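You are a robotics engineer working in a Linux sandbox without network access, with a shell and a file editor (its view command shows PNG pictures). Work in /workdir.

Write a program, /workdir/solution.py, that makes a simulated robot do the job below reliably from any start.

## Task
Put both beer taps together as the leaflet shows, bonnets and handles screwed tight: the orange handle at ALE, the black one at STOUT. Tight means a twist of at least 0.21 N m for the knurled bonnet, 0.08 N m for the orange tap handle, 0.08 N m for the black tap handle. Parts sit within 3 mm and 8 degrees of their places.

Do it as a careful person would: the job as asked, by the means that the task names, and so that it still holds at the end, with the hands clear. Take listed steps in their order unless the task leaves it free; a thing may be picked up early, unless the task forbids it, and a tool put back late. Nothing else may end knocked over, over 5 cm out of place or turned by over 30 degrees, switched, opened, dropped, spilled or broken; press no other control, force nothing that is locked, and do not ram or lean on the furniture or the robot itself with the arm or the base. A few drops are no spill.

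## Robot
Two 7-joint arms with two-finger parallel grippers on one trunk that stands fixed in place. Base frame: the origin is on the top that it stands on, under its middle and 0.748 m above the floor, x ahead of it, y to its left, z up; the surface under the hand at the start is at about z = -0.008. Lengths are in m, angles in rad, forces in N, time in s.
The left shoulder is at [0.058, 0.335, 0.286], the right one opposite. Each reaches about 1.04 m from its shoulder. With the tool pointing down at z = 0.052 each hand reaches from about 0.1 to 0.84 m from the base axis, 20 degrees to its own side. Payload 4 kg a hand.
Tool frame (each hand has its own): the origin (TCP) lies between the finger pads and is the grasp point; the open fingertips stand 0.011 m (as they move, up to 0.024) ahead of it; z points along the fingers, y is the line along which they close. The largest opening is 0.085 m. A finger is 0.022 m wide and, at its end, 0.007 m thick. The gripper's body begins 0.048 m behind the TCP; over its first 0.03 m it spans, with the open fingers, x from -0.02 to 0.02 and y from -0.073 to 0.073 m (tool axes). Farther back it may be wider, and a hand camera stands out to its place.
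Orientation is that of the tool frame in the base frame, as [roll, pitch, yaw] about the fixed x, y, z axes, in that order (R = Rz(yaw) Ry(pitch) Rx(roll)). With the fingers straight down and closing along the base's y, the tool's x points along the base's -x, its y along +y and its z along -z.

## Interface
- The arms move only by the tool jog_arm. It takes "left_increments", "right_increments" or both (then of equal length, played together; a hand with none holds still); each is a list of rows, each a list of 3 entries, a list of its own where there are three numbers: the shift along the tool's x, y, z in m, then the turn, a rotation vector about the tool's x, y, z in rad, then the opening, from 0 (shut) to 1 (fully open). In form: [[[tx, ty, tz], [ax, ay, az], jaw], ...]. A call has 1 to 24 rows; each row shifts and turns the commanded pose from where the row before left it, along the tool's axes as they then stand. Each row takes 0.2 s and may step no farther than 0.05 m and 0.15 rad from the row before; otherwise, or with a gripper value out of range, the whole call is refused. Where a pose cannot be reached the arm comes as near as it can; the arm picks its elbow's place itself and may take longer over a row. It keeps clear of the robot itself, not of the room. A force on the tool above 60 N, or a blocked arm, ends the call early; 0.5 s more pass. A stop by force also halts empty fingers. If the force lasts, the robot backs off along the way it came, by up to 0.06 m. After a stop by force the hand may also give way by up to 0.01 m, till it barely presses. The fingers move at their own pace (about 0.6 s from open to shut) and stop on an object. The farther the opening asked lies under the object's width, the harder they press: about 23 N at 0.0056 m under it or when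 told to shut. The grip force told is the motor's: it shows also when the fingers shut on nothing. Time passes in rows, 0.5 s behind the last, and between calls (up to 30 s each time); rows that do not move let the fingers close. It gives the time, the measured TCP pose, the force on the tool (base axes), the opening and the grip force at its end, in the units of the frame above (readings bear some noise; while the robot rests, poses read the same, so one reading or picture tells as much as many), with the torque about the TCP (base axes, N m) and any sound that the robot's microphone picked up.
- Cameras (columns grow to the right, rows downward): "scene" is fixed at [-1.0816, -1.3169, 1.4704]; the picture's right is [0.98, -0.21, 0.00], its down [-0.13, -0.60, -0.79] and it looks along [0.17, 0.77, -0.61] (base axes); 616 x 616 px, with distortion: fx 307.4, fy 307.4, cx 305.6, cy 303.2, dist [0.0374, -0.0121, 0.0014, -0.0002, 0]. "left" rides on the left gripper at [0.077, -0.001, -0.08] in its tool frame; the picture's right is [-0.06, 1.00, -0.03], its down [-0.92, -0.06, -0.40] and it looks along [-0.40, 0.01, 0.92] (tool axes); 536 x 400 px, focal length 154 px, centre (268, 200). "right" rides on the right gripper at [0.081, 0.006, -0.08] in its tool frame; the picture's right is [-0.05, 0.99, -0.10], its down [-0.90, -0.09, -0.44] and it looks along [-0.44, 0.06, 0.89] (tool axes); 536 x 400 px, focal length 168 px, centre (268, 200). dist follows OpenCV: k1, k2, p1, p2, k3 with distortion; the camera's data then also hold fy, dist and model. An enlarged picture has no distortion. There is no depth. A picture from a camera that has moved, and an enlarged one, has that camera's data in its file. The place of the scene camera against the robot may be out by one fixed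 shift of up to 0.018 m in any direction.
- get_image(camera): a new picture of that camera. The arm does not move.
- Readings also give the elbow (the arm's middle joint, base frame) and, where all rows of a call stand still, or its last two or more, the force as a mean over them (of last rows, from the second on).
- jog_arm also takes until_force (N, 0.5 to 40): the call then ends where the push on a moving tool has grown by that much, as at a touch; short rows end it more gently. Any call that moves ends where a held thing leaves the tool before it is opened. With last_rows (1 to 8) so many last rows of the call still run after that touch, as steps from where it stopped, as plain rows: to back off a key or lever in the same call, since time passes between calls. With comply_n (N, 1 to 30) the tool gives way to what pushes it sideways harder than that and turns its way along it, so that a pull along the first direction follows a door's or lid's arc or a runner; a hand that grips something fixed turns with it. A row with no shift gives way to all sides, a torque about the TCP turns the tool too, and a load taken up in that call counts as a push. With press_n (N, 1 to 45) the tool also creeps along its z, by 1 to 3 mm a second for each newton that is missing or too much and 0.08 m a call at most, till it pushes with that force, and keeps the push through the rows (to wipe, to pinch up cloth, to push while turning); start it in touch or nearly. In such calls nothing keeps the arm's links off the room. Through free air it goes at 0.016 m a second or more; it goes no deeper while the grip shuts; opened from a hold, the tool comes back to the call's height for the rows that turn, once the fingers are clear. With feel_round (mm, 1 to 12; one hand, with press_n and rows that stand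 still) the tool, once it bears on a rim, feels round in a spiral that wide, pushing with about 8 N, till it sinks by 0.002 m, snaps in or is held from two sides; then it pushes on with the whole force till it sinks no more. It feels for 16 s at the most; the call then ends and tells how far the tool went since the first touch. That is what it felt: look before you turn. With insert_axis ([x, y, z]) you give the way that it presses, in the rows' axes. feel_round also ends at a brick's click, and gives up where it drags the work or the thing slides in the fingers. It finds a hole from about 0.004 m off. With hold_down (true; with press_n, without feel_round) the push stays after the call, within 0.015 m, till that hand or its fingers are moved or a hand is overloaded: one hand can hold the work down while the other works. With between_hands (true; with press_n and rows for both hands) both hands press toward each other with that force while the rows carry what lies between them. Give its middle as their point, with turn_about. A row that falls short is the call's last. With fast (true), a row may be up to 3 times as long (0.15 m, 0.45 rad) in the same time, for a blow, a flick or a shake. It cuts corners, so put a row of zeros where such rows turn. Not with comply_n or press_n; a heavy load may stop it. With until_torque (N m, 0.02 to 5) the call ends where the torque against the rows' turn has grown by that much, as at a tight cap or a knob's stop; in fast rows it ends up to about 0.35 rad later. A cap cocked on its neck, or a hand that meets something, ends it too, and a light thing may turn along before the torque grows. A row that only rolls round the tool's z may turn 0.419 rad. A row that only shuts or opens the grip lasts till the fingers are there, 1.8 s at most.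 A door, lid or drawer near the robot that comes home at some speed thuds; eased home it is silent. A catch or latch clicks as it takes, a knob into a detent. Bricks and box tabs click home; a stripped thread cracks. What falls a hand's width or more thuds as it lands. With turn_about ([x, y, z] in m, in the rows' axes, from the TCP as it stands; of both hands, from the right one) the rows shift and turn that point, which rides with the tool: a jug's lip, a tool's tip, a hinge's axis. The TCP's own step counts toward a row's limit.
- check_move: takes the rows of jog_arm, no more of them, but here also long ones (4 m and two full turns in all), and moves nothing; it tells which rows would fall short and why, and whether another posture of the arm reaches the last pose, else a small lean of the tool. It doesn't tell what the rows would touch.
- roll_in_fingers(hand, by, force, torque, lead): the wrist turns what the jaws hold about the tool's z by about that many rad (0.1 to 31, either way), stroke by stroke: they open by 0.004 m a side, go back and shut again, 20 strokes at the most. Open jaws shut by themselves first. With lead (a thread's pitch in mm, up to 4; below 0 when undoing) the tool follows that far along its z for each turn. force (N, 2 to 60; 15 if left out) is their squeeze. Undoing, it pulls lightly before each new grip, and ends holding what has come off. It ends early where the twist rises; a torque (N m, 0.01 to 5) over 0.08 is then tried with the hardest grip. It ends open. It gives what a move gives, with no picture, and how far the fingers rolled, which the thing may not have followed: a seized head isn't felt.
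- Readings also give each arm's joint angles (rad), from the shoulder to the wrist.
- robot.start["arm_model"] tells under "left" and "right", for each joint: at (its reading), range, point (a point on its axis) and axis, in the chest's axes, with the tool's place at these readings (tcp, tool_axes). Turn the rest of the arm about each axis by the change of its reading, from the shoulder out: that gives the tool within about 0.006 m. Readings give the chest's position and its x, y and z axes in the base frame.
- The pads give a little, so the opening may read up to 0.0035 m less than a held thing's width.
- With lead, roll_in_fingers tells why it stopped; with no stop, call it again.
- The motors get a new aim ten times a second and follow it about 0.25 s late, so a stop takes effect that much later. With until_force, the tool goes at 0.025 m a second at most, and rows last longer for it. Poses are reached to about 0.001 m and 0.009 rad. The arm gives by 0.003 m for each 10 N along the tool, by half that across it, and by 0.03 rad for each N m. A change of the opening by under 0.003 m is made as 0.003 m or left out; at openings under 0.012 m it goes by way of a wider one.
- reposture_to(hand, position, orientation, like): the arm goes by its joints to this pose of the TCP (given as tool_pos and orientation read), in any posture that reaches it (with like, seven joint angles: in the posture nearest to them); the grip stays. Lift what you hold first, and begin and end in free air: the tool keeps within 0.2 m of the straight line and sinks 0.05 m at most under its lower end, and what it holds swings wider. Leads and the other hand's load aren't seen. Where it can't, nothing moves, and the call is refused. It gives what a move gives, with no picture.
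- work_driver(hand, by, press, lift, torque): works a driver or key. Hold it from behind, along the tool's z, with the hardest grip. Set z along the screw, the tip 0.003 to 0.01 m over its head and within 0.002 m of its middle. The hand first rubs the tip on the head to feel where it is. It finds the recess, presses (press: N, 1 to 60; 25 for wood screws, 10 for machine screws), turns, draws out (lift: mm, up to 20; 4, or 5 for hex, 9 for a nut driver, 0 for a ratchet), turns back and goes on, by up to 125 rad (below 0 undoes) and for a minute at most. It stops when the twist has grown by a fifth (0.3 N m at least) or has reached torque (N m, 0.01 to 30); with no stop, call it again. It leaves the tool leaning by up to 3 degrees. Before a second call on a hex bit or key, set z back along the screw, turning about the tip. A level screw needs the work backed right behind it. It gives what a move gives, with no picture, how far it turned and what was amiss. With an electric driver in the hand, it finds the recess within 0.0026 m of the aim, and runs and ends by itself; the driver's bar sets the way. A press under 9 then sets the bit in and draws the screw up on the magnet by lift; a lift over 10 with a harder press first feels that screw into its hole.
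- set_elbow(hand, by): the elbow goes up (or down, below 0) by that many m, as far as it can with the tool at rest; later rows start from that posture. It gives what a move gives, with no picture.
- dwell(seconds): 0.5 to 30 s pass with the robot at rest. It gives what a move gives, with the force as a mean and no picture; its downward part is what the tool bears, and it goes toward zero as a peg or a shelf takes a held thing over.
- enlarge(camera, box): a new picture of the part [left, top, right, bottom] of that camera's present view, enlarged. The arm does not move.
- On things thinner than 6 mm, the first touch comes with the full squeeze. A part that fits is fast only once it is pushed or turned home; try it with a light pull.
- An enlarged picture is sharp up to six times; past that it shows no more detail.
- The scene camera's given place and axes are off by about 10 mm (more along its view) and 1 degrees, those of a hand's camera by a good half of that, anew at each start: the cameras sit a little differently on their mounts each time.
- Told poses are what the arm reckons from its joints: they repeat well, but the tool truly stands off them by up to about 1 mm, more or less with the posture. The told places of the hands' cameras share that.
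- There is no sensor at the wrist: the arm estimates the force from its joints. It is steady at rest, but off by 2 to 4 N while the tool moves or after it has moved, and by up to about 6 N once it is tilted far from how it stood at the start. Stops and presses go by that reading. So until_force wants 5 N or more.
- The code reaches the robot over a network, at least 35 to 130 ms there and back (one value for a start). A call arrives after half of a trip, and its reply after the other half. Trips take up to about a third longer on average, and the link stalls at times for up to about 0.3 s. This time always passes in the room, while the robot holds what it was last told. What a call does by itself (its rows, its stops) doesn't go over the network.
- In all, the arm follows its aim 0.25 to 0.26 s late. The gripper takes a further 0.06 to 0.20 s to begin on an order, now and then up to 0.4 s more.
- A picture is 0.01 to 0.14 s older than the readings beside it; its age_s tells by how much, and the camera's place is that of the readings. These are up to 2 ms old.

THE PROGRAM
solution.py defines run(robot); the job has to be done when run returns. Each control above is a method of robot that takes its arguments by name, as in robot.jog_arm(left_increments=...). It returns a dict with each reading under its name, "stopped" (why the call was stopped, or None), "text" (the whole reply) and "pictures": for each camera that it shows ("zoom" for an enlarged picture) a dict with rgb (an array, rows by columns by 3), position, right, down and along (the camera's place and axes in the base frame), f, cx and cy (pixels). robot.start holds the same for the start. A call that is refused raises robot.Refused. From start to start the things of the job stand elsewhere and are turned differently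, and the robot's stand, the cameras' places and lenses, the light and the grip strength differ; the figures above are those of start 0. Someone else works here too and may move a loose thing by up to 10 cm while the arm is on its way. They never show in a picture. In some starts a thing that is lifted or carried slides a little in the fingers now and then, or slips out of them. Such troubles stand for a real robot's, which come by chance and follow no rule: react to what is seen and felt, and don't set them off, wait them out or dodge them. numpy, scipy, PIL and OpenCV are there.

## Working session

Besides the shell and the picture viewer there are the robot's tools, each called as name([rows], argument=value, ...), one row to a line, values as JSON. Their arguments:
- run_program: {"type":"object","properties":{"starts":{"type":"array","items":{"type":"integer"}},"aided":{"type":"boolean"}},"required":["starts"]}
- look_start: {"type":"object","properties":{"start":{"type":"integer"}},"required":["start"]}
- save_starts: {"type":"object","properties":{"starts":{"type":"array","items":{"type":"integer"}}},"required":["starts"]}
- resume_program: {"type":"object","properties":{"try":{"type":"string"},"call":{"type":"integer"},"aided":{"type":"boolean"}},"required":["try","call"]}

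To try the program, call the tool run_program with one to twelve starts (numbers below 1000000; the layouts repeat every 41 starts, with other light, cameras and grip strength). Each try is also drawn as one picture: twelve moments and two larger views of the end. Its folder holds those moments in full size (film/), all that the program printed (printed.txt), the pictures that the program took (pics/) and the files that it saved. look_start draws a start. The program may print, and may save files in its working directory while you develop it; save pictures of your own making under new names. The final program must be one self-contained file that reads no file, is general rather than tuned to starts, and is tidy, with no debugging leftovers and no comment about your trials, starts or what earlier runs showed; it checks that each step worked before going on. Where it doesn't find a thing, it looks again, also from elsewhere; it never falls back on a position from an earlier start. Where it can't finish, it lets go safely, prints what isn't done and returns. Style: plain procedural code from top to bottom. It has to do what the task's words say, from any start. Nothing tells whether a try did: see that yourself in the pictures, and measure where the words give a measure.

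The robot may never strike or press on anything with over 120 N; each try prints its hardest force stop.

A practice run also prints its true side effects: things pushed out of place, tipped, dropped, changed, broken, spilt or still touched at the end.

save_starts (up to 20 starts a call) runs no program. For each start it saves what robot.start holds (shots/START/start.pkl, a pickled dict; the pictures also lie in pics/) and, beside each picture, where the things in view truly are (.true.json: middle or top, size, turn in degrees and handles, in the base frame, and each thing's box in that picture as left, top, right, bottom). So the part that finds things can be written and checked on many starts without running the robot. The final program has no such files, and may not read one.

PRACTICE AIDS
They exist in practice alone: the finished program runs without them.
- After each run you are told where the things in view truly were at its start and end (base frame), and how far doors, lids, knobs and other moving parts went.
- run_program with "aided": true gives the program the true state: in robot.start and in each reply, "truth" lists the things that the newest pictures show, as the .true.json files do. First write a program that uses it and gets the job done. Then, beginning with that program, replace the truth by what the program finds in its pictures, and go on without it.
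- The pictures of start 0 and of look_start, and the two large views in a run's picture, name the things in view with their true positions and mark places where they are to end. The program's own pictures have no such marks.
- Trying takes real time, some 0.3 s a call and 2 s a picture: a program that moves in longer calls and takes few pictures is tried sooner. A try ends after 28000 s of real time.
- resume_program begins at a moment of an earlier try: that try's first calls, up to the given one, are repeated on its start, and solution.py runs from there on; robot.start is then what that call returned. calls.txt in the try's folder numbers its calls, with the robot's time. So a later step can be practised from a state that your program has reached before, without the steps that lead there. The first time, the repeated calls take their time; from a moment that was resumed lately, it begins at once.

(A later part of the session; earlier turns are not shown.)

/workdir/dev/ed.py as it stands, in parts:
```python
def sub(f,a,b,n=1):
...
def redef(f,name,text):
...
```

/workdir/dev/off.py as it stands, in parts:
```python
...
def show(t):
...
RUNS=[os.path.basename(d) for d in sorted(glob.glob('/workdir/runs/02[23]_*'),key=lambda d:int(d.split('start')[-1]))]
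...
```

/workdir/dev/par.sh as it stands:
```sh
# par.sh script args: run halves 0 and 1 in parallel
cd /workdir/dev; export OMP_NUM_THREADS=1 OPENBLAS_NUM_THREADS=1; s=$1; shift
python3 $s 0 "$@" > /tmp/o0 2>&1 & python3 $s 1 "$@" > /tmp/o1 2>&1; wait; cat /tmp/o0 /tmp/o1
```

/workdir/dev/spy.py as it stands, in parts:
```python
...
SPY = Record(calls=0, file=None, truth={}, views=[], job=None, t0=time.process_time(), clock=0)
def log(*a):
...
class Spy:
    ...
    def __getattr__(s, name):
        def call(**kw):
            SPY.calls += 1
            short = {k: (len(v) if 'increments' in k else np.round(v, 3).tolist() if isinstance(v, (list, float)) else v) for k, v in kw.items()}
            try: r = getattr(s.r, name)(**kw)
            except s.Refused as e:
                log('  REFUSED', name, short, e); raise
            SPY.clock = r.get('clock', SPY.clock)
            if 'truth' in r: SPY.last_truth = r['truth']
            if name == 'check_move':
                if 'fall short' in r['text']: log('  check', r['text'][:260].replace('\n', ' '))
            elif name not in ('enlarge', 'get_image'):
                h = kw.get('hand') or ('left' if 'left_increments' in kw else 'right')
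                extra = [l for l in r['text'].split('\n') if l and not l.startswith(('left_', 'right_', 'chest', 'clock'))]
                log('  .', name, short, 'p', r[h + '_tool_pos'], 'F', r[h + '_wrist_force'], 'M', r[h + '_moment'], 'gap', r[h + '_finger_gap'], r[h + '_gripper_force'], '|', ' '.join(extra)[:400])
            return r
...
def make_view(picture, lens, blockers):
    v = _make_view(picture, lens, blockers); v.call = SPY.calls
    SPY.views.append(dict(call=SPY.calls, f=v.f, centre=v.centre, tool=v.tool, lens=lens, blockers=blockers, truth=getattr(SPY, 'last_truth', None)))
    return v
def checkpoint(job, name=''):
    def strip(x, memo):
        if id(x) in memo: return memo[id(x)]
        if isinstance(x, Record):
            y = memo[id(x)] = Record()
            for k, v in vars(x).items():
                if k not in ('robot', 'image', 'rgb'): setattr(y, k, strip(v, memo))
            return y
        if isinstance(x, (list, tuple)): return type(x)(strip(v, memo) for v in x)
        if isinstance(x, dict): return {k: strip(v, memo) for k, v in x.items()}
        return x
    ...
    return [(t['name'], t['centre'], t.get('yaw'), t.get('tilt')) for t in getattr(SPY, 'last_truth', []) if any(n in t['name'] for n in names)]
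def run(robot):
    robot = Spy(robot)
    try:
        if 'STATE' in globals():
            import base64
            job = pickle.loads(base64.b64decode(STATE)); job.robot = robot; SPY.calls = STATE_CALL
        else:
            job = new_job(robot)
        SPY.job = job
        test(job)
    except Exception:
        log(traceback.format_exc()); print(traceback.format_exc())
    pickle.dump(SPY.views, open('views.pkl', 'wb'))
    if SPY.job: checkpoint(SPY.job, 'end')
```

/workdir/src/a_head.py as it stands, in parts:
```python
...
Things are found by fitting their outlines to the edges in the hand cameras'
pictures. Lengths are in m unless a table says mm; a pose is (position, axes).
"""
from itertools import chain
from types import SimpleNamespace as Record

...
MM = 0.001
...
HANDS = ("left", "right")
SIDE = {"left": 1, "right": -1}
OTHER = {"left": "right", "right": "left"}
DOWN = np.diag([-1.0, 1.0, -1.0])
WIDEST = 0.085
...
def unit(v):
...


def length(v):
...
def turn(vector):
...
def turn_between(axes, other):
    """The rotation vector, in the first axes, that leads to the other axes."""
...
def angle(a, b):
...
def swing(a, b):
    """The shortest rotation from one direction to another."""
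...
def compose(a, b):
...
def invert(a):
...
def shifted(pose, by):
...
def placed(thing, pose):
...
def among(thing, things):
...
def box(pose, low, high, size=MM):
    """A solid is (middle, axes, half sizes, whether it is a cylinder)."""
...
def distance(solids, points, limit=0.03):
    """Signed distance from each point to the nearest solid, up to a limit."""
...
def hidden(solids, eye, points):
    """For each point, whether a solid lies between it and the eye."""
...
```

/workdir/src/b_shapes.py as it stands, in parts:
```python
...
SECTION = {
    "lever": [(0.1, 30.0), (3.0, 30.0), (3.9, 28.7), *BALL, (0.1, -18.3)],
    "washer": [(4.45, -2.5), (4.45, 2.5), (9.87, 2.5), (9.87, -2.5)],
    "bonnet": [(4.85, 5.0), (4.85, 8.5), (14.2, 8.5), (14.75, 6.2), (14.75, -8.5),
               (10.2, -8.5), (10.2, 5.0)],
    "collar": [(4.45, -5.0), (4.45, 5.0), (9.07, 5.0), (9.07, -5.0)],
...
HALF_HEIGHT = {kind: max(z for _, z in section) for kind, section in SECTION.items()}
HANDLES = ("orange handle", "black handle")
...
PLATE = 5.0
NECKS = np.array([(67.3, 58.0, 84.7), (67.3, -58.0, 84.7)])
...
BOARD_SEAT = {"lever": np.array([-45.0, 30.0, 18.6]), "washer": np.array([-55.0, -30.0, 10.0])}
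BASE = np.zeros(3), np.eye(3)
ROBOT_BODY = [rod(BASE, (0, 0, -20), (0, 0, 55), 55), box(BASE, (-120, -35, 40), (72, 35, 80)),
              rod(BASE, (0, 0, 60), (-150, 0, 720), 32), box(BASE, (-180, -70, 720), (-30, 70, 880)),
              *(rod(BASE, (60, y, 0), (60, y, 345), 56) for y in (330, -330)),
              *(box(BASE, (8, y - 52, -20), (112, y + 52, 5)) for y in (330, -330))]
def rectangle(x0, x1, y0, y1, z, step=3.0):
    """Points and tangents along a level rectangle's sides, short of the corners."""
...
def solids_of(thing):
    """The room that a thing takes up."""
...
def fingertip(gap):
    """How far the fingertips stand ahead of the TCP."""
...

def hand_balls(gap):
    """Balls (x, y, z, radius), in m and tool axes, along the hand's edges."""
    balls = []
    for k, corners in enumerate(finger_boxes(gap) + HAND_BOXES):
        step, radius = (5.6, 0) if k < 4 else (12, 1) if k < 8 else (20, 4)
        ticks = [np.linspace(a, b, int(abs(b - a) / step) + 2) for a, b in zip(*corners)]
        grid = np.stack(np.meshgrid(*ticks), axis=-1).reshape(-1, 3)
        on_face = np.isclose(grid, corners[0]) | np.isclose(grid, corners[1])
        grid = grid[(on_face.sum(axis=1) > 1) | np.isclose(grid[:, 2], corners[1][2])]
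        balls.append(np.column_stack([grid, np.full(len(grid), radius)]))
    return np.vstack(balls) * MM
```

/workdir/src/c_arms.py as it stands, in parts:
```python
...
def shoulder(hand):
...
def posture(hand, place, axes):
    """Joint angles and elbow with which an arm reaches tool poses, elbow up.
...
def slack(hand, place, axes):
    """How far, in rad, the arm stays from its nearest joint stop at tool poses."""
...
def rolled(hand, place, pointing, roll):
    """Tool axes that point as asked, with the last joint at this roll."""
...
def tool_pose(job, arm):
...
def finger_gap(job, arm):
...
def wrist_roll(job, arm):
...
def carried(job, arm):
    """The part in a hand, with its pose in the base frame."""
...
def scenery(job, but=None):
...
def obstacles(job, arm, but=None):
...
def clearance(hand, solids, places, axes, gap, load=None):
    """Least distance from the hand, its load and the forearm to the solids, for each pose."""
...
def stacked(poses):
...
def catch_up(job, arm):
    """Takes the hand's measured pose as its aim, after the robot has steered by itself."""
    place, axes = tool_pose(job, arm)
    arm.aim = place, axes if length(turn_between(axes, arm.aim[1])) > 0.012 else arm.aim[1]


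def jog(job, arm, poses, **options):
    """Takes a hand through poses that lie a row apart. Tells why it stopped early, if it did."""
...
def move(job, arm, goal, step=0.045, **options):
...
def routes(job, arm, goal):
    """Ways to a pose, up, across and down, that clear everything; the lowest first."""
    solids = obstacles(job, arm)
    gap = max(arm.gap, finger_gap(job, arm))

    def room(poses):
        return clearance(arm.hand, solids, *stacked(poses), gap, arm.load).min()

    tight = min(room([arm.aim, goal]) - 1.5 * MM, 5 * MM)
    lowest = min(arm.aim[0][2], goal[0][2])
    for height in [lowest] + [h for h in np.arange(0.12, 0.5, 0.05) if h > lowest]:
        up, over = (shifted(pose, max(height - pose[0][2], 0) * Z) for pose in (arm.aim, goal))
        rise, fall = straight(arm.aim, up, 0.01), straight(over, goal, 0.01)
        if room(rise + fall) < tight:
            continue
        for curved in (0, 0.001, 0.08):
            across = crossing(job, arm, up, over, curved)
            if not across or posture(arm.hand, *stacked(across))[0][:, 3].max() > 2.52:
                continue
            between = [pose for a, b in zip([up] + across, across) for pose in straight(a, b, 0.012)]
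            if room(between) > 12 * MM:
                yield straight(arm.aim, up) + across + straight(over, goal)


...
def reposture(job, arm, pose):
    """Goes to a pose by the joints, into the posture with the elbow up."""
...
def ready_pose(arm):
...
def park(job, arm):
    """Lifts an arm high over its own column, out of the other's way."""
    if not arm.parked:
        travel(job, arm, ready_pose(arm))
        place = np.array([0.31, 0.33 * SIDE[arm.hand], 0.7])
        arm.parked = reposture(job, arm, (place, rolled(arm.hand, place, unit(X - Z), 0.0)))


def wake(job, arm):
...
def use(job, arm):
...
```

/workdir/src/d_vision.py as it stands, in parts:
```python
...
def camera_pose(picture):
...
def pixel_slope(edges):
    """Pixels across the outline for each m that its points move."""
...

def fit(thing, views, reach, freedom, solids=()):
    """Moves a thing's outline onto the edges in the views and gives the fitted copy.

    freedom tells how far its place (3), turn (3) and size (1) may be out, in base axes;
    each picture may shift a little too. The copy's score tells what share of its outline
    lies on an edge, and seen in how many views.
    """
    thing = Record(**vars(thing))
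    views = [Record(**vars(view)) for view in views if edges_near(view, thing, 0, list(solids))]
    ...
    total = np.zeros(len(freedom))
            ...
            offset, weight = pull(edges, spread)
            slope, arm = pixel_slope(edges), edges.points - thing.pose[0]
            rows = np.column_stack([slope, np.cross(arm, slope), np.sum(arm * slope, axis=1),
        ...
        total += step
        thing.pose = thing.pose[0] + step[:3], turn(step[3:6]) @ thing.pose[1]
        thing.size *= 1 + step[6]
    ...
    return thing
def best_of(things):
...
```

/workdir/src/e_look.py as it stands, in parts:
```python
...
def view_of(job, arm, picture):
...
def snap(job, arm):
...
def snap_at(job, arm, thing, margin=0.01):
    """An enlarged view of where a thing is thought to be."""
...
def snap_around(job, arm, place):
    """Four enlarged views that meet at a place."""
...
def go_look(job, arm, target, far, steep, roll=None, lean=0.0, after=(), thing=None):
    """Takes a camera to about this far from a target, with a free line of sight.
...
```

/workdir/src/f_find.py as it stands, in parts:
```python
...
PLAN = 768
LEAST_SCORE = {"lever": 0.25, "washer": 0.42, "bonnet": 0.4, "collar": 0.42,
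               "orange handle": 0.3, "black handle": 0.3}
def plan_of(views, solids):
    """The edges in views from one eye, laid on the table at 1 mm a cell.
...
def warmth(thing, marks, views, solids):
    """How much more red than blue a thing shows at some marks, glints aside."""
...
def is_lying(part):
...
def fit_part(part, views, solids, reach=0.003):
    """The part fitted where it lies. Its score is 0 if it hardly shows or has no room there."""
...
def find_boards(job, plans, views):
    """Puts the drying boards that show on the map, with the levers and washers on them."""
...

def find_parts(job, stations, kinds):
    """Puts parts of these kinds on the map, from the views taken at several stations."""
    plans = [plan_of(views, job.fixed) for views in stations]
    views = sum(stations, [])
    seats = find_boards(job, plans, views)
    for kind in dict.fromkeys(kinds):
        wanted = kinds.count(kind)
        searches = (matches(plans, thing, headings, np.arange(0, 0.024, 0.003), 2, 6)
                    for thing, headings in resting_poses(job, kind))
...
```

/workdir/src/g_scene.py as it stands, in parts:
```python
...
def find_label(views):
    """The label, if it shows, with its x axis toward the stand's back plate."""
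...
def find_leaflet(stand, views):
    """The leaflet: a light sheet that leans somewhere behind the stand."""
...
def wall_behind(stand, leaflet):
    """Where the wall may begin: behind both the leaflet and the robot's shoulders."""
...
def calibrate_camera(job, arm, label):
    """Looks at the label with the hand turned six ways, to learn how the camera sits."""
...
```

```bash
cd /workdir && python3 - <<'E'
import sys;sys.path.insert(0,'/workdir/dev')
from ed import *
# --- vision
sub('src/d_vision.py','def fit(thing, views, reach, freedom, solids=()):','def fit(thing, views, reach, freedom, solids=(), axes=BASE[1]):')
sub('src/d_vision.py','may be out, in base axes;','may be out, in these axes;')
sub('src/d_vision.py','slope, arm = pixel_slope(edges), edges.points - thing.pose[0]','slope, arm = pixel_slope(edges) @ axes, (edges.points - thing.pose[0]) @ axes')
sub('src/d_vision.py','thing.pose[0] + step[:3], turn(step[3:6]) @ thing.pose[1]','thing.pose[0] + axes @ step[:3], turn(axes @ step[3:6]) @ thing.pose[1]')
sub('src/f_find.py','{"lever": 0.25, "washer": 0.42, "bonnet": 0.4, "collar": 0.42,','{"lever": 0.3, "washer": 0.52, "bonnet": 0.4, "collar": 0.52,')
sub('src/a_head.py','from itertools import chain\n','from functools import lru_cache\nfrom itertools import chain, product\n')
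sub('src/b_shapes.py','def hand_balls','@lru_cache(64)\ndef hand_balls')
# --- arms
sub('src/c_arms.py','> 0.012 else arm.aim[1]','> 0.007 else arm.aim[1]')
redef('src/c_arms.py','settle','''
def settle(job, arm, goal, tip=BASE[0], **options):
    """Eases a hand to a pose and takes out what a tip on it misses its place by."""
    catch_up(job, arm)
    stop = move(job, arm, goal, 0.008, **options)
    for _ in range(3):
        place, axes = tool_pose(job, arm)
        miss = place + axes @ tip - goal[0] - goal[1] @ tip
        if stop or length(miss) < 0.45 * MM:
            break
        arm.aim = shifted(goal, miss)
        stop = move(job, arm, goal)
    return stop
''')
sub('src/c_arms.py','''    lowest = min(arm.aim[0][2], goal[0][2])
    for height in [lowest] + [h for h in np.arange(0.12, 0.5, 0.05) if h > lowest]:''','''    for height in np.arange(np.clip(min(arm.aim[0][2], goal[0][2]), 0.1, 0.5), 0.56, 0.045):''')
sub('src/c_arms.py','''    if not arm.parked:
        travel(job, arm, ready_pose(arm))''','''    if not arm.parked:
        travel(job, arm, ready_pose(arm))''')
open('src/e_look.py','a').write('''def close_views(job, arm, thing, steep, margin=0.012):
    """Enlarged views of a thing from two sides."""
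    views = []
    for _ in range(2):
        if go_look(job, arm, thing.pose[0], 0.21, steep, after=views, thing=thing):
            views.append(snap_at(job, arm, thing, margin))
    return views


''')
open('src/g_scene.py','a').write('''def survey(job, arm, shift=0.0):
    """Views from three stations over an arm's half of the bench."""
    places = [job.stand.pose[0] + job.stand.pose[1] @ [x + shift, y * (1 + 3 * shift) + shift, 0]
              for x in (-0.02, 0.2) for y in (-0.32, 0, 0.32)]
    places.sort(key=lambda place: SIDE[arm.hand] * place[1])
    return [snap_around(job, arm, place) for place in places[3:] if go_look(job, arm, place, 0.41, 0)]


def find_stand(job, arm):
    """Looks over the bench from high up till the label shows, and finds the leaflet behind it."""
    wides = list(job.first_views)
    for x, y in ((0.2, 0), (0.4, 0.1), (0.17, 0.17), (0.17, -0.17), (0.42, -0.15), (0.42, 0.35)):
        place = np.array([x, y, 0])
        if go_look(job, arm, place, 0.44, 0, roll=2.2):
            wides.append(snap(job, arm))
            label = find_label(snap_around(job, arm, place))
            if label:
                return label, find_leaflet(label, wides)
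    return None, None


def map_stand(job, label, leaflet):
    job.stand = Record(kind="stand", pose=label.pose, size=label.size)
    job.size, job.table = label.size, label.pose[0][2] - PLATE * label.size
    job.fixed = ROBOT_BODY + solids_of(job.stand) + solids_of(leaflet)


def slab(top):
    return box(BASE, (-1, -1.5, -0.1), (1.5, 1.5, top), 1)


def learn_bench(job):
    """Finds the stand, calibrates both hand cameras and puts the parts on the map."""
    job.keep_out = [slab(0.3), box(BASE, (600, -900, 0), (900, 900, 900))]
    for arm in job.arms.values():
        move(job, arm, shifted(arm.aim, max(0.39 - arm.aim[0][2], 0) * Z))
    first = job.arms["left"]
    use(job, first)
    travel(job, first, ready_pose(first))
    reposture(job, first, ready_pose(first))
    label, leaflet = find_stand(job, first)
    if not label:
        return False
    map_stand(job, label, leaflet)
    job.keep_out = [slab(0.12), wall_behind(label, leaflet)]
    stations = []
    for arm in job.arms.values():
        use(job, arm)
        label = calibrate_camera(job, arm, label)
        if not label:
            return False
        map_stand(job, label, leaflet)
        stations += survey(job, arm)
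    job.keep_out[0] = slab(job.table)
    job.keep_out += solids_of(placed(leaflet, compose(leaflet.pose, (0.012 * (Z - X), BASE[1]))))
    ale, stout = sorted(NECKS, key=lambda neck: -warmth(
        label, rectangle(-10, 10, -35, 35, 0)[0] + neck[1] * Y, sum(stations, []), []))
    job.taps = [Record(name=name, handle=handle, parts={}, kind="neck", size=job.size,
                       pose=compose(label.pose, (neck * job.size, BASE[1])))
                for name, handle, neck in zip(("ALE", "STOUT"), HANDLES, (ale, stout))]
    find_parts(job, stations)
    return True


def look_near(job, arm, place):
    """Brings the map up to date around a place."""
    place = place * [1, 1, 0] + job.table * Z
    stations = []
    for _ in range(3):
        if go_look(job, arm, place, 0.34, 0.35, after=[views[0] for views in stations]):
            stations.append(snap_around(job, arm, place))
    if stations:
        find_parts(job, stations)


def look_everywhere(job, shift):
    stations = []
    for arm in sorted(job.arms.values(), key=lambda arm: arm.parked):
        use(job, arm)
        stations += survey(job, arm, shift)
    if stations:
        find_parts(job, stations)


''')
sub('src/f_find.py','''def find_parts(job, stations, kinds):
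    """Puts parts of these kinds on the map, from the views taken at several stations."""
    plans = [plan_of(views, job.fixed) for views in stations]
    views = sum(stations, [])
    seats = find_boards(job, plans, views)
    for kind in dict.fromkeys(kinds):
        wanted = kinds.count(kind)
''','''def loose_parts(job, kinds=SECTION):
    fitted = [part for tap in job.taps for part in tap.parts.values()]
    return [thing for thing in job.things if thing.kind in kinds and not among(thing, fitted)]


def forget(job, gone):
    job.things = [thing for thing in job.things if thing is not gone]


def find_parts(job, stations):
    """Takes parts that have gone off the map, and puts the missing ones on it where they show."""
    plans = [plan_of(views, job.fixed) for views in stations]
    views = sum(stations, [])
    seats = find_boards(job, plans, views)
    for part in loose_parts(job):
        found = fit_part(part, views, scenery(job, part))
        if found.seen > 1.5 and found.score < LEAST_SCORE[part.kind]:
            forget(job, part)
    for kind in (*HANDLES, "lever", "washer", "collar", "bonnet"):
        wanted = (1 if kind in HANDLES else 2) - sum(thing.kind == kind for thing in job.things)
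        if wanted < 1:
            continue
''')
E
cat > src/h_grip.py <<'E'
# ---------------------------------------------------------------- taking hold

# Where a part can be held, best first: the height on its axis, its width there and how far
# the fingertips reach past that spot (mm), and the fingers' angle to the axis (degrees).
HANDLE_HOLDS = [(36, 26.5, 12, 0), (-12, 20.5, 7, 90), (0, 22.5, 7, 90), (-28, 19, 7, 90), (-42, 19, 7, 90)]
HOLDS = {
    "lever": [(12, 7.8, 8, 0), (25, 7.8, 5, 0), (7, 7.8, 3.5, 90)],
    "washer": [(0, 19.7, 3, 0), (0, 19.7, 3, 180)],
    "bonnet": [(0, 29.2, 4, 0), (0, 29.2, 4, 180)],
    "collar": [(0, 18.1, 3.4, 0), (0, 18.1, 3.4, 180)],
    "orange handle": HANDLE_HOLDS,
    "black handle": HANDLE_HOLDS,
}

# How high the middle of a part stands over the tap's neck once it is home, in mm.
HOME = {"lever": 3.7, "washer": 2.5, "bonnet": 0.8, "collar": 14.2, "orange handle": 72.0, "black handle": 72.0}
APPROACH = 0.055


def grips(part, pointing):
    """Ways to hold a part with the tool pointing about this way, the surest first."""
    place, axis = part.pose[0], part.pose[1][:, 2]
    level = unit(np.cross(Z + 1e-6 * X, axis))
    frame = np.column_stack([np.cross(level, axis), level, axis])
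    found = []
    for tilt, spin in product(range(-165, 181, 15), range(0, 360, 15)):
        axes = frame @ turn(np.radians(spin) * Z) @ DOWN @ turn(np.radians(tilt) * Y)
        lean = angle(axes[:, 2], pointing)
        for rank, (at, width, depth, meeting) in enumerate(HOLDS[part.kind]):
            askew = abs(abs(tilt) - meeting)
            if lean > 0.85 or askew > (0 if part.kind in HANDLES and not meeting else 45):
                continue
            asides = (0,) if meeting == 90 or part.kind in HANDLES else (0, -7, 7)
            for aside, share, play in product(asides, (1, 0.7, 0.4), (14, 7)):
                spot = np.array([aside * MM, 0, fingertip(width * part.size) - share * depth * part.size])
                found.append(Record(
                    pose=(place + at * part.size * axis - axes @ spot, axes), width=width * part.size,
                    gap=width * part.size + play * MM, way=-pointing if part.kind in BOARD_SEAT else -axes[:, 2],
                    cost=0.3 * rank + askew / 20 + 2 * lean + abs(aside) / 8 + 2 * (1 - share) + (14 - play) / 10))
    return sorted(found, key=lambda grip: grip.cost)


def as_load(part, pose):
    """A part in the axes of the tool that holds it; a plain ring has its top toward the hand."""
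    place, axes = compose(invert(pose), part.pose)
    if part.kind in ("washer", "collar") and axes[2, 2] > 0:
        axes = axes @ turn(np.pi * X)
    return placed(part, (place, axes))


def heading_over(job, arm, tap, load):
    """The axes in which a hand can bring its load down on a tap; None if it can't."""
    if angle(load.pose[1][:, 2], -Z) > (0.2 if load.kind in HANDLES else 0.85):
        return None
    headings = tap.pose[1] @ turn(np.radians(range(0, 360, 180 if load.kind == "lever" else 10))[:, None] * Z)
    place = tap.pose[0] + (HOME[load.kind] + 6) * job.size * Z
    places, axes = stacked([compose((place, heading), invert(load.pose)) for heading in headings])
    spare = np.minimum(slack(arm.hand, places, axes), slack(arm.hand, places + 0.07 * Z, axes))
    room = clearance(arm.hand, scenery(job) + job.keep_out, places, axes, 0.04)
    rolls = posture(arm.hand, places, axes)[0][:, 6]
    wanted = -2.6 if load.kind in TIGHT else np.clip(wrist_roll(job, arm), -1.5, 1.5)
    cost = np.where((spare > 0.08) & (room > 2 * MM), np.abs(rolls - wanted) - 400 * np.minimum(room, 0.006), 99)
    return headings[cost.argmin()] if cost.min() < 99 else None


def best_grip(job, arm, part, tap=None, pointing=-Z):
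    """The grip with the most room that an arm can reach; with a tap, one that can fit the part on it."""
    solids = scenery(job, part) + job.keep_out
    if job.arms[OTHER[arm.hand]].load:
        solids = obstacles(job, arm)
    options = grips(part, pointing)
    if not options:
        return None
    places, axes = stacked([grip.pose for grip in options])
    hovers = places + APPROACH * np.array([grip.way for grip in options])
    spare = np.minimum(slack(arm.hand, places, axes), slack(arm.hand, hovers, axes))
    rolls = np.abs(posture(arm.hand, places, axes)[0][:, 6])
    backs = np.array([0.004, 0.012, 0.024, 0.038, APPROACH])[:, None]
    best = None
    for k in np.flatnonzero(spare > 0.06):
        grip = options[k]
        grip.cost += 0.02 * rolls[k] + 3 * max(0.25 - spare[k], 0)
        grip.cost += 2 * sum(hand == arm.hand and length(pose[0] - places[k]) < 0.02
                             and length(turn_between(pose[1], axes[k])) < 0.5 for hand, pose in job.failed_grips)
        if best and grip.cost >= best.cost:
            continue
        if min(clearance(arm.hand, solids, places[k:k + 1], axes[k:k + 1], gap)[0]
               for gap in (grip.width + 1.5 * MM, grip.gap)) < 0.7 * MM:
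            continue
        room = clearance(arm.hand, solids, places[k] + backs * grip.way, axes[[k] * 5], grip.gap).min()
        if room < MM or distance(job.fixed, part.pose[0] + backs * grip.way).min() < 5 * MM:
            continue
        eye = hovers[k] + axes[k] @ arm.lens.pose[0]
        grip.cost += 0.5 * max(4.5 - room / MM, 0) + 0.5 * hidden(solids, eye, part.pose[0][None])[0]
        if (not best or grip.cost < best.cost) and (
                not tap or heading_over(job, arm, tap, as_load(part, grip.pose)) is not None):
            best = grip
    return best


def still_holds(job, arm):
    if arm.load and finger_gap(job, arm) < arm.load.width - 4.5 * MM:
        arm.load = None
    return bool(arm.load)


def see_load(job, arm, view):
    """Measures how a part sits in the fingers. False if it doesn't show there."""
    part, axes = carried(job, arm), tool_pose(job, arm)[1]
    pad = tool_pose(job, arm)[0] + 0.018 * axes[:, 2]
    fits = []
    for tilt, slide in product((0, 0.15, -0.15), (0, 0.004)):
        swung = turn(tilt * axes[:, 1])
        guess = placed(part, (pad + swung @ (part.pose[0] - pad) - slide * Z, swung @ part.pose[1]))
        fits.append(fit(guess, [view], 0.002, [0.002, 0.001, 0.0006, 0.01, 0.05, 0.01, 0.004], axes=axes))
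        if fits[-1].score > LEAST_SCORE[part.kind] + 0.12:
            break
    found = best_of(fits)
    if found.score < 0.75 * LEAST_SCORE[part.kind]:
        return False
    arm.load.pose = compose(invert(tool_pose(job, arm)), found.pose)
    return True


def grasp(job, arm, part, grip):
    """Goes over a part, checks that it is still there, and shuts the fingers on it."""
    arm.gap = grip.gap
    hover = shifted(grip.pose, APPROACH * grip.way)
    job.failed_grips.append((arm.hand, grip.pose))
    if not travel(job, arm, hover, [grip.pose]):
        return False
    found = fit(part, [snap_at(job, arm, part)], 0.003, [0.003, 0.003, 0, 0.01, 0.01, 0.03, 0],
                obstacles(job, arm, part), grip.pose[1])
    if found.seen < 0.4:
        found = part
    elif found.score < 0.7 * LEAST_SCORE[part.kind]:
        return False
    goal = shifted(grip.pose, found.pose[0] - part.pose[0])
    settle(job, arm, goal, until_force=8)
    if length(tool_pose(job, arm)[0] - goal[0]) < 2.5 * MM:
        set_gap(job, arm, 0)
        if -4.5 * MM < finger_gap(job, arm) - grip.width < 3 * MM:
            load = as_load(found, tool_pose(job, arm))
            place, axes = load.pose
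            load.pose = place * [1, 0, 1], swing(axes[:, 2], unit(axes[:, 2] * [1, 0, 1])) @ axes
            load.width, arm.load = finger_gap(job, arm), load
            job.failed_grips.pop()
            return True
        set_gap(job, arm, grip.gap)
    move(job, arm, hover, 0.015)
    return False


def pick(job, arm, part, grip):
    if not grasp(job, arm, part, grip):
        return False
    forget(job, part)
    move(job, arm, shifted(arm.aim, APPROACH * grip.way), 0.007)
    return still_holds(job, arm) and see_load(job, arm, snap_at(job, arm, carried(job, arm)))


def let_go(job, arm, way=Z):
    """Opens the fingers and draws the hand back."""
    arm.load = None
    set_gap(job, arm, finger_gap(job, arm) + 0.012)
    move(job, arm, shifted(arm.aim, 0.06 * way), 0.015)


def lay_down(job, arm):
    """Sets a hand's load on a free spot of the table, between the things that stand on it."""
    anchors = np.array([thing.pose[0] for thing in job.things + [job.stand]] + [shoulder(hand) for hand in HANDS])
    spots = np.vstack([anchors + share * (anchor - anchors) for anchor in anchors for share in (0.25, 0.5)])
    spots[:, 2] = job.table + 0.01
    roll = np.clip(wrist_roll(job, arm), -2, 2)
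    axes = rolled(arm.hand, spots, np.tile(-Z, (len(spots), 1)), roll)
    cost = length(spots - arm.aim[0]) - 20 * distance(scenery(job), spots, 0.09)
    cost += 9 * (slack(arm.hand, spots, axes) < 0.15)
    hang = arm.load.pose[0][2] + HALF_HEIGHT[arm.load.kind] * job.size * abs(arm.load.pose[1][2, 2])
    for k in np.argsort(cost)[:40:4]:
        if travel(job, arm, (spots[k] + (hang + 0.03) * Z, axes[k])) or not still_holds(job, arm):
            break
    if still_holds(job, arm):
        move(job, arm, shifted(arm.aim, (job.table + hang - arm.aim[0][2]) * Z), 0.003, until_force=6)
    let_go(job, arm)


def hand_over(job, giver, tap):
    """Passes a part to the other hand, which takes it by its top."""
    taker = job.arms[OTHER[giver.hand]]
    axis = turn(SIDE[giver.hand] * angle(giver.load.pose[1][:, 2], -Z) / 2 * X) @ Z
    for spot in np.array([(0.33, 0, 0.38), (0.3, 0, 0.46), (0.36, 0, 0.52)]):
        poses = [compose((spot, swing(Z, axis) @ turn(spin * Z)), invert(giver.load.pose))
                 for spin in np.arange(36) * np.pi / 18]
        pose = min(poses, key=lambda pose: angle(pose[1][:, 2], axis * [1, 1, -1])
                   - 3 * min(slack(giver.hand, *pose), 0.2) + 0.05 * abs(posture(giver.hand, *pose)[0][6]))
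        if not still_holds(job, giver):
            return False
        use(job, giver)
        if not travel(job, giver, pose) or not see_load(job, giver, snap_at(job, giver, carried(job, giver))):
            continue
        part = carried(job, giver)
        grip = best_grip(job, taker, part, tap, -axis)
        if grip:
            wake(job, taker)
            if grasp(job, taker, part, grip):
                let_go(job, giver, -giver.aim[1][:, 2])
                use(job, taker)
                return still_holds(job, taker)
    return False


def tidy_up(job, arm):
    """After a mishap: puts down what is still in a hand and looks what lies where."""
    for holder in job.arms.values():
        if still_holds(job, holder):
            arm = holder
            use(job, arm)
            lay_down(job, arm)
    place = arm.aim[0]
    use(job, arm)
    look_near(job, arm, place)


def plan_pick(job, parts, tap):
    """The cheapest choice of part, arm and grip; None if there is no grip on any of the parts."""
    plans = []
    for part, arm in product(parts, job.arms.values()):
        passed_on = part.kind in (*HANDLES, "lever") and is_lying(part)
        passed_on |= part.kind == "bonnet" and part.pose[1][2, 2] < -0.7
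        grip = best_grip(job, arm, part, None if passed_on else tap)
        if grip:
            far = length(part.pose[0] - shoulder(arm.hand))
            plans.append(Record(part=part, arm=arm, grip=grip, passed_on=passed_on,
                                cost=grip.cost + 0.3 * arm.parked + 3 * max(far - 0.55, 0)))
    return min(plans, key=lambda plan: plan.cost, default=None)


def inspect(job, arm, part):
    """Measures a part closely. If it is gone, looks for it round about."""
    found = fit_part(part, close_views(job, arm, part, 0.45), scenery(job, part))
    if found.score < 0.8 * LEAST_SCORE[part.kind]:
        forget(job, part)
        look_near(job, arm, part.pose[0])
        return False
    place, axes = found.pose
    upright = np.sign(axes[2, 2]) * Z
    part.pose = place, swing(axes[:, 2], upright) @ axes if angle(axes[:, 2], upright) < 0.04 else axes
    return True


def take(job, parts, tap):
    """Picks up one of some parts after a close look. Gives the arm that holds it, if any."""
    plan = plan_pick(job, parts, tap)
    if not plan:
        return None
    use(job, plan.arm)
    plan = inspect(job, plan.arm, plan.part) and plan_pick(job, [plan.part], tap)
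    if not plan:
        return None
    use(job, plan.arm)
    if pick(job, plan.arm, plan.part, plan.grip):
        if not (tap and plan.passed_on):
            return plan.arm
        if hand_over(job, plan.arm, tap):
            return job.arms[OTHER[plan.arm.hand]]
    if not among(plan.part, job.things):
        tidy_up(job, plan.arm)
    return None


def set_aside(job, parts):
    """Moves the first of some parts that can be gripped, and looks at the spot it has left."""
    for part in parts:
        arm = take(job, [part], None)
        if arm:
            tidy_up(job, arm)
            look_near(job, arm, part.pose[0])
            return


def fetch(job, tap, kind, attempt):
    """Gets a part into a hand that can fit it on a tap. Gives that arm, if any."""
    if not loose_parts(job, [kind]):
        look_everywhere(job, (0.05, -0.05, 0.0)[attempt % 3])
    for handle in HANDLES:
        if not loose_parts(job, [kind]) and handle not in job.looked_under:
            job.looked_under.append(handle)
            set_aside(job, loose_parts(job, [handle]))
    parts = loose_parts(job, [kind])
    if parts and not plan_pick(job, parts, tap):
        apart = [(distance(solids_of(other), parts[0].pose[0], 0.06), other)
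                 for other in loose_parts(job) if other is not parts[0]]
        set_aside(job, [other for far, other in sorted(apart, key=lambda pair: pair[0]) if far < 0.06])
    return take(job, loose_parts(job, [kind]), tap)


E
cat > src/i_fit.py <<'E'
# ---------------------------------------------------------------- fitting parts on a tap

# The twist, in N m, that counts as tight, and the one that the wrist aims at.
TIGHT = {"bonnet": (0.21, 0.36), "orange handle": (0.08, 0.22), "black handle": (0.08, 0.22)}
PITCH = 1.5


def end_of(part, way):
    return part.pose[0] + way * HALF_HEIGHT[part.kind] * part.size * part.pose[1][:, 2]


def rise(tap, part):
    """How far a part stands over its place on a tap."""
    return part.pose[0][2] - tap.pose[0][2] - HOME[part.kind] * tap.size


def line_up(job, arm, tap, aside):
    """Holds a part's lower end just over the neck or stem, by a picture that shows both."""
    def over(target, height):
        mouth = end_of(target, 1) if target.kind == "lever" else target.pose[0]
        middle = mouth + (height + HALF_HEIGHT[arm.load.kind] * job.size) * Z
        return compose((middle, heading), invert(arm.load.pose))

    target, heading = tap.parts.get("lever", tap), heading_over(job, arm, tap, arm.load)
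    if heading is None or not travel(job, arm, over(target, 0.035), [over(target, 0)]):
        return False
    view = snap_at(job, arm, carried(job, arm), 0.03)
    if not still_holds(job, arm) or not see_load(job, arm, view):
        return False
    found = fit(target, [view], 0.002, [0.002, 0.002, 0, 0.004, 0.004, 0, 0],
                scenery(job, target) + solids_of(carried(job, arm)))
    if found.score < 0.35 or length(found.pose[0] - target.pose[0]) > 3 * MM:
        found = target
    goal = over(found, 0.003)
    settle(job, arm, shifted(goal, goal[1] @ aside * [1, 1, 0]), end_of(arm.load, -1))
    return still_holds(job, arm)


def twist(job, arm, angles, **options):
    """Turns a hand clockwise about its load's upright axis, through these angles."""
    middle, (place, axes) = compose(arm.aim, arm.load.pose)[0], arm.aim
    turns = turn(-np.array(angles)[:, None] * Z)
    return jog(job, arm, [(middle + one @ (place - middle), one @ axes) for one in turns], **options)


def find_slot(job, arm, tap):
    """Turns a lever to and fro under a light push till its tang drops into the slot."""
    down = (-Z @ arm.aim[1]).tolist()
    way = -np.copysign(0.4, wrist_roll(job, arm))
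    for by in (0.15, -0.3, 0.15) + (way,) * 8:
        if rise(tap, carried(job, arm)) < 2 * MM:
            return
        twist(job, arm, np.linspace(0, by, 12), press_n=5, insert_axis=down)


def put_on(job, arm, tap):
    """Lowers a part into the neck or over the stem and lets go. False if it didn't go on."""
    for x, y in ((0, 0), (0, 0), (1, 0), (-1, 0), (0, 1), (0, -1), (2, 0), (-2, 0)):
        if not line_up(job, arm, tap, np.array([x, y, 0]) * MM):
            return False
        before = rise(tap, carried(job, arm))
        move(job, arm, shifted(arm.aim, -(before + 1.5 * MM) * Z), 0.002, until_force=6)
        if not still_holds(job, arm):
            return False
        if before - rise(tap, carried(job, arm)) > 7 * MM:
            break
        move(job, arm, shifted(arm.aim, 0.03 * Z), 0.01)
    else:
        return False
    if arm.load.kind == "lever":
        find_slot(job, arm, tap)
    elif arm.load.kind in TIGHT and angle(arm.aim[1][:, 2], -Z) < 0.1 and rise(tap, carried(job, arm)) < 0.009:
        start_thread(job, arm)
    let_go(job, arm)
    return True


def start_thread(job, arm):
    """One long turn of the wrist under a light push."""
    angles = np.arange(0, min(2.7 - wrist_roll(job, arm), 5.2), 0.22)
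    if len(angles) > 1:
        twist(job, arm, angles, press_n=4, until_torque=0.25)


def see_on_tap(job, arm, tap, kind):
    """The part as it sits on a tap, home or higher up; None if it isn't there."""
    home = Record(kind=kind, size=job.size, pose=shifted(tap.pose, HOME[kind] * job.size * Z))
    standing_in = placed(home, shifted(home.pose, 0.006 * Z))
    job.things.append(standing_in)
    views = close_views(job, arm, standing_in, 0.7, 0.025)
    forget(job, standing_in)
    fits = []
    for lift in np.arange(0, 0.036, 0.005):
        fits.append(fit(placed(home, shifted(home.pose, lift * Z)), views, 0.003,
                        [0.002, 0.002, 0.004, 0.05, 0.05, 0, 0], scenery(job)))
    found = best_of(fits)
    return found if found.score > LEAST_SCORE[kind] and rise(tap, found) > -3 * MM else None


def grip_on_tap(job, arm, part):
    """Takes a part that sits on a tap from straight above, with the wrist wound back."""
    at, width, depth, _ = np.array(HOLDS[part.kind][0]) * job.size
    place = part.pose[0] + at * part.pose[1][:, 2] + (fingertip(width) - depth) * Z
    return any(grasp(job, arm, part, Record(pose=(place, rolled(arm.hand, place, -Z, roll)), width=width,
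                                            gap=width + 0.012, way=Z)) for roll in (-2.6, -1.6, 0.0))


def roll_part(job, arm, by, torque):
    job.reading = job.robot.roll_in_fingers(hand=arm.hand, by=by, force=20, torque=torque,
                                            lead=float(np.copysign(PITCH, by)))
    arm.aim, arm.gap = tool_pose(job, arm), finger_gap(job, arm)
    return job.reading["stopped"]


def tighten(job, arm):
    """Turns a part slowly against its seat. True once it has borne more than the twist it needs.

    The twist is read at rest, as the change in the wrist's moment when the fingers open.
    """
    need, aim = TIGHT[arm.load.kind]
    proofs = 0
    for _ in range(10):
        if wrist_roll(job, arm) > 2:
            jog(job, arm, [(arm.aim[0], arm.aim[1] @ turn(-0.3 * k * Z)) for k in (1, 2, 3, 4, 5, 5)])
        set_gap(job, arm, 0)
        poses = [(arm.aim[0], arm.aim[1] @ turn(0.022 * k * Z)) for k in range(1, 25)]
        stop = jog(job, arm, poses, until_torque=aim)
        held = job.reading[arm.hand + "_moment"][2]
        set_gap(job, arm, arm.load.width + 0.008)
        borne = held - job.reading[arm.hand + "_moment"][2]
        proofs += borne > need + 0.02 or (bool(stop) and borne > 0.7 * need)
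        if proofs == 2:
            return True
    return False


def screw_home(job, arm, tap, part):
    """Screws a part down till it is tight, and sees that it is home; a cocked one is undone first."""
    kind, cocked = part.kind, False
    for _ in range(4):
        job.things.append(part)
        gripped = grip_on_tap(job, arm, part)
        forget(job, part)
        tight = False
        if gripped and cocked:
            roll_part(job, arm, -9, 0.4)
        elif gripped:
            start_thread(job, arm)
            for _ in range(3):
                if roll_part(job, arm, 10, 1.5 * TIGHT[kind][0]):
                    tight = tighten(job, arm)
                    break
        if gripped:
            let_go(job, arm)
        part = see_on_tap(job, arm, tap, kind)
        if not part:
            return None
        if tight and rise(tap, part) < 2.2 * MM:
            return part
        cocked = tight
    job.things.append(part)
    tap.jammed = True
    return None


def install(job, tap, kind):
    """Fetches a part and fits it on a tap, again if need be, till it is seen to be home."""
    for attempt in range(8):
        arm = fetch(job, tap, kind, attempt)
        if not arm:
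            continue
        went_on = put_on(job, arm, tap)
        place, part = arm.aim[0], None
        if went_on or not still_holds(job, arm):
            part = see_on_tap(job, arm, tap, kind)
        if part and kind in TIGHT and rise(tap, part) < 0.01:
            part = screw_home(job, arm, tap, part)
        if tap.jammed:
            return False
        if still_holds(job, arm):
            tidy_up(job, arm)
        elif not part:
            look_near(job, arm, place)
        else:
            job.things.append(part)
            if rise(tap, part) < 2.2 * MM and angle(part.pose[1][:, 2], Z) < np.radians(7):
                tap.parts[kind] = part
                return True
    return False


E
cat > src/y_job.py <<'E'
# ---------------------------------------------------------------- the job

STEPS = ("lever", "washer", "bonnet", "collar", "handle")


def new_job(robot):
    job = Record(robot=robot, reading=robot.start, arms={}, things=[], fixed=list(ROBOT_BODY),
                 keep_out=[], taps=[], failed_grips=[], looked_under=[])
    for hand in HANDS:
        arm = job.arms[hand] = Record(hand=hand, gap=WIDEST, load=None, parked=False)
        arm.aim = tool_pose(job, arm)
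        picture = robot.start["pictures"][hand]
        told = compose(invert(arm.aim), camera_pose(picture))
        arm.lens = Record(told=told, pose=told, f=picture["f"],
                          frame=np.array(picture["rgb"].shape[1::-1], float))
    job.first_views = [view_of(job, arm, robot.start["pictures"][hand]) for hand, arm in job.arms.items()]
    return job


def assemble(job):
    """Follows the leaflet, each step on both taps, and stops at the first part that won't go on."""
    for step, tap in product(STEPS, job.taps):
        if not install(job, tap, tap.handle if step == "handle" else step):
            return


def stand_clear(job):
    for arm in job.arms.values():
        if still_holds(job, arm):
            lay_down(job, arm)
        if not arm.parked and not travel(job, arm, ready_pose(arm)):
            move(job, arm, shifted(arm.aim, max(0.35 - arm.aim[0][2], 0) * Z), 0.02)


def report(job):
    if not job.taps:
        print("Not done: the stand with the taps was not found.")
    for tap in job.taps:
        missing = STEPS[len(tap.parts):]
        print(f"Not done at {tap.name}: {', '.join(missing)}." if missing else f"{tap.name} is put together.")


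def run(robot):
    job = new_job(robot)
    try:
        if learn_bench(job):
            assemble(job)
    except robot.Refused as refusal:
        print("The robot refused a move:", refusal)
    stand_clear(job)
    report(job)
E
sed -i 's/handle=handle, parts={}, kind="neck"/handle=handle, parts={}, jammed=False, kind="neck"/' src/g_scene.py
python3 - <<'E'
import sys;sys.path.insert(0,'/workdir/dev')
from ed import *
sub('dev/spy.py','def run(robot):','_run = run\ndef run(robot):')
sub('dev/spy.py',"lens=lens, blockers=blockers, truth","lens=lens, blockers=blockers, truth")
sub('dev/spy.py',"if k not in ('robot', 'image', 'rgb')","if k not in ('robot', 'image', 'rgb', 'first_views')")
sub('dev/spy.py',"if isinstance(x, dict): return {k: strip(v, memo) for k, v in x.items()}","if isinstance(x, dict): return {k: strip(v, memo) for k, v in x.items() if k != 'pictures'}")
sub('dev/spy.py',"('left_', 'right_', 'chest', 'clock')","('left', 'right', 'chest', 'clock')")
sub('dev/spy.py',"            job = new_job(robot)\n","            job = new_job(robot); SPY.views.clear()\n")
E
cat > dev/full.py <<'E'
def brief(x):
    if isinstance(x, Record):
        if hasattr(x, 'arms'): return ''
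        if hasattr(x, 'hand'): return x.hand
        if hasattr(x, 'parts'): return x.name
        if hasattr(x, 'kind'): return '<' + show(x) + '>'
        if hasattr(x, 'way'): return '<grip p %s z %s gap %.0f cost %.2f>' % ((x.pose[0] * 1000).round(0), x.pose[1][:, 2].round(2), x.gap * 1000, getattr(x, 'cost', 0))
        if hasattr(x, 'grip'): return '%s %s %s' % (x.arm.hand, brief(x.part), brief(x.grip))
        return ''
    if isinstance(x, list): return '[%d]' % len(x)
    return str(x).replace('\n', '')
def traced(name, after=None, args=True):
    f = globals()[name]
    def g(*a, **k):
        r = f(*a, **k)
        log('>', name, ' '.join(brief(x) for x in a) if args else '', '->', brief(r), after(r, *a) if after else '')
        return r
    globals()[name] = g
_fit = fit
def fit(*a, **k):
    r = _fit(*a, **k)
    who = sys._getframe(1).f_code.co_name
    if who in ('grasp', 'line_up', 'see_load'):
        ax = a[1][0].tool[1]
        log('   fit', who, r.kind, 'moved', ((r.pose[0] - a[0].pose[0]) @ ax * 1000).round(1), 'turn', np.degrees(np.cross(a[0].pose[1][:, 2], r.pose[1][:, 2]) @ ax).round(1), 'score %.2f seen %.2f' % (r.score, r.seen))
    return r
def the_map(job): return ''.join('\n      ' + show(t) for t in job.things)
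traced('plan_pick', args=False); traced('inspect'); traced('grasp', args=False); traced('pick', args=False); traced('hand_over'); traced('lay_down'); traced('tidy_up'); traced('set_aside')
traced('put_on'); traced('find_slot', lambda r, job, arm, tap: '%.1f' % (1000 * rise(tap, carried(job, arm))))
traced('line_up', lambda r, job, arm, tap, aside: arm.load and (brief(arm.load), 'rise %.1f' % (1000 * rise(tap, carried(job, arm)))))
traced('see_on_tap', lambda r, job, arm, tap, kind: r and 'rise %.1f off %s' % (1000 * rise(tap, r), ((r.pose[0] - tap.pose[0])[:2] * 1000).round(1)))
traced('tighten'); traced('calibrate_camera', lambda r, *a: r and r.misfit, args=False); traced('find_parts', lambda r, job, st: the_map(job))
_travel = travel
def travel(job, arm, goal, onward=()):
    r = _travel(job, arm, goal, onward)
    if not r: log('> NO TRAVEL', sys._getframe(1).f_code.co_name, arm.hand, arm.aim[0], goal[0], goal[1][:, 2])
    return r
_set_gap = set_gap
def set_gap(job, arm, gap):
    m, stop = job.reading[arm.hand + '_moment'][2], job.reading['stopped']
    _set_gap(job, arm, gap)
    if gap and sys._getframe(1).f_code.co_name == 'tighten': log('   borne %s %.2f' % (arm.load.kind, m - job.reading[arm.hand + '_moment'][2]), (stop or '')[:24])
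_install = install
def install(job, tap, kind):
    if kind in tap.parts: return True
    checkpoint(job, 'INSTALL %s %s' % (tap.name, kind))
    return _install(job, tap, kind)
_fetch = fetch
def fetch(job, tap, kind, attempt):
    if attempt > globals().get('MAX_ATTEMPT', 9): raise RuntimeError('too many attempts')
    return _fetch(job, tap, kind, attempt)
def test(job):
    if job.taps or learn_bench(job): assemble(job)
    stand_clear(job); report(job)
E
echo "MAX_ATTEMPT = 1" > dev/_max.py; sh dev/build.sh dev/spy.py dev/full.py dev/_max.py
cat > dev/q.py <<'E'
from off import *
for r in RUNS[int(sys.argv[1])::2]:
    job=pickle.load(open('map_%s.pkl'%r[9:],'rb'))
    job.failed_grips=[];label=job.stand
    job.keep_out=[slab(job.table),wall_behind(label,job.leaflet)]+solids_of(placed(job.leaflet, compose(job.leaflet.pose, (0.012 * (Z - X), BASE[1]))))
    job.taps=[Record(name='',handle=h,parts={},kind='neck',size=job.size,pose=compose(label.pose,(n*job.size,BASE[1]))) for h,n in zip(HANDLES,NECKS)]
    o=[]
    for step,tap in product(STEPS,job.taps):
        kind=tap.handle if step=='handle' else step;t0=time.time()
        for p in loose_parts(job,[kind]):
            place, axes = p.pose;upright = np.sign(axes[2, 2]) * Z
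            p.pose = place, swing(axes[:, 2], upright) @ axes if angle(axes[:, 2], upright) < 0.04 else axes
        plan=plan_pick(job,loose_parts(job,[kind]),tap)
        if not plan: o.append(kind+' NONE %.0fs'%(time.time()-t0));continue
        o.append('%s %s %.1f %.0f %.0fs'%(kind[:2],plan.arm.hand[0],plan.grip.cost,np.degrees(angle(plan.grip.pose[1][:,2],-Z)),time.time()-t0))
        for a in job.arms.values(): a.parked=(a is not plan.arm)!=plan.passed_on
        plan.part.pose=shifted(tap.pose,HOME[kind]*job.size*Z);tap.parts[kind]=plan.part
    print(r[9:],' | '.join(o))
E
cp dev/q.py dev/qplan.py; sh dev/par.sh q.py
```

```text
1818 solution.py
82 le r 0.0 0 1s | le l 0.0 0 0s | wa l 0.2 0 1s | wa l 0.0 0 0s | bo r 0.0 0 1s | bo l 1.3 15 1s | co r 0.0 0 4s | co r 1.3 0 3s | or r 0.4 3 0s | bl l 0.5 3 0s
85 le l 0.0 0 1s | le l 0.0 0 0s | wa l 0.4 0 1s | wa l 1.3 15 1s | bo l 0.0 0 4s | bo r 0.0 0 0s | co r 0.0 0 2s | co r 0.3 0 1s | or r 1.0 3 0s | bl l 0.7 2 0s
90 le l 0.0 0 1s | le l 1.3 15 0s | wa l 0.0 0 1s | wa l 1.8 15 0s | bo l 0.3 0 1s | bo r 0.0 0 0s | co r 1.2 0 7s | co l 1.2 0 6s | or l 0.9 17 0s | bl r 0.5 5 0s
102 le r 0.0 0 1s | le l 0.0 0 0s | wa l 0.0 0 1s | wa r 0.1 0 0s | bo r 0.0 0 1s | bo l 0.0 0 0s | co l 0.0 0 3s | co l 1.6 20 2s | or r 0.4 3 0s | bl r 0.5 4 0s
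111 le r 0.0 0 1s | le r 0.5 5 1s | wa r 0.0 0 1s | wa r 0.4 0 0s | bo r 0.0 0 1s | bo l 0.5 13 1s | co l 2.0 0 4s | collar NONE 1s | or l 0.7 3 0s | bl l 0.7 10 0s
114 le r 0.0 0 1s | le r 0.5 0 0s | wa r 0.0 0 1s | wa l 0.0 0 0s | bo r 0.0 0 1s | bo l 0.3 0 1s | co r 0.1 0 2s | co r 0.0 0 2s | or r 1.0 19 0s | bl r 1.2 4 0s
119 le r 0.0 0 1s | le l 1.7 15 1s | wa l 0.0 0 1s | wa r 1.7 15 0s | bo r 0.0 0 1s | bo l 0.4 13 1s | co l 0.0 0 5s | co r 2.0 0 2s | or r 1.2 2 0s | bl l 0.4 2 1s
83 le r 0.0 0 1s | le r 0.6 0 0s | wa l 0.0 0 1s | wa r 1.3 15 1s | bo r 0.0 0 26s | bonnet NONE 24s | co l 0.0 0 13s | co l 2.8 15 10s | or l 1.0 3 0s | bl r 1.0 2 0s
86 le r 0.2 0 1s | le l 0.2 0 0s | wa l 0.0 0 1s | wa l 0.6 0 0s | bo l 0.2 0 1s | bo l 0.0 0 0s | co r 0.0 0 2s | co r 1.3 0 2s | or r 0.8 15 0s | bl l 1.5 1 0s
101 le r 0.0 0 1s | le l 0.5 5 0s | wa l 0.0 0 1s | wa r 0.0 0 0s | bo r 0.0 0 4s | bo l 1.3 15 4s | co l 1.5 0 5s | co r 2.8 15 2s | or l 0.4 2 1s | bl r 0.4 2 0s
104 le r 0.1 0 1s | le r 0.0 0 0s | wa r 0.0 0 1s | wa r 0.0 0 0s | bo r 0.0 0 1s | bo l 0.0 0 0s | co l 0.0 0 21s | co r 3.6 15 16s | or r 0.4 2 2s | bl l 0.4 2 0s
112 le r 0.0 0 1s | le l 0.0 0 0s | wa l 0.0 0 1s | wa r 0.0 0 0s | bo r 0.0 0 1s | bo l 0.4 12 0s | co l 0.6 0 31s | collar NONE 30s | or r 0.4 2 0s | bl l 0.6 7 0s
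118 le r 0.0 0 1s | le r 1.8 15 0s | wa r 0.0 0 1s | wa r 1.3 15 0s | bo r 0.0 0 1s | bo l 0.0 0 0s | co l 0.0 0 1s | co l 0.0 0 0s | or l 1.4 16 0s | bl r 1.1 14 0s
121 le r 0.0 0 1s | le l 1.3 15 0s | wa l 0.0 0 1s | wa l 1.3 15 0s | bo l 0.0 0 1s | bo l 0.7 0 0s | co r 0.0 0 1s | co r 0.6 0 0s | or l 0.4 2 0s | bl r 0.4 2 0s
```

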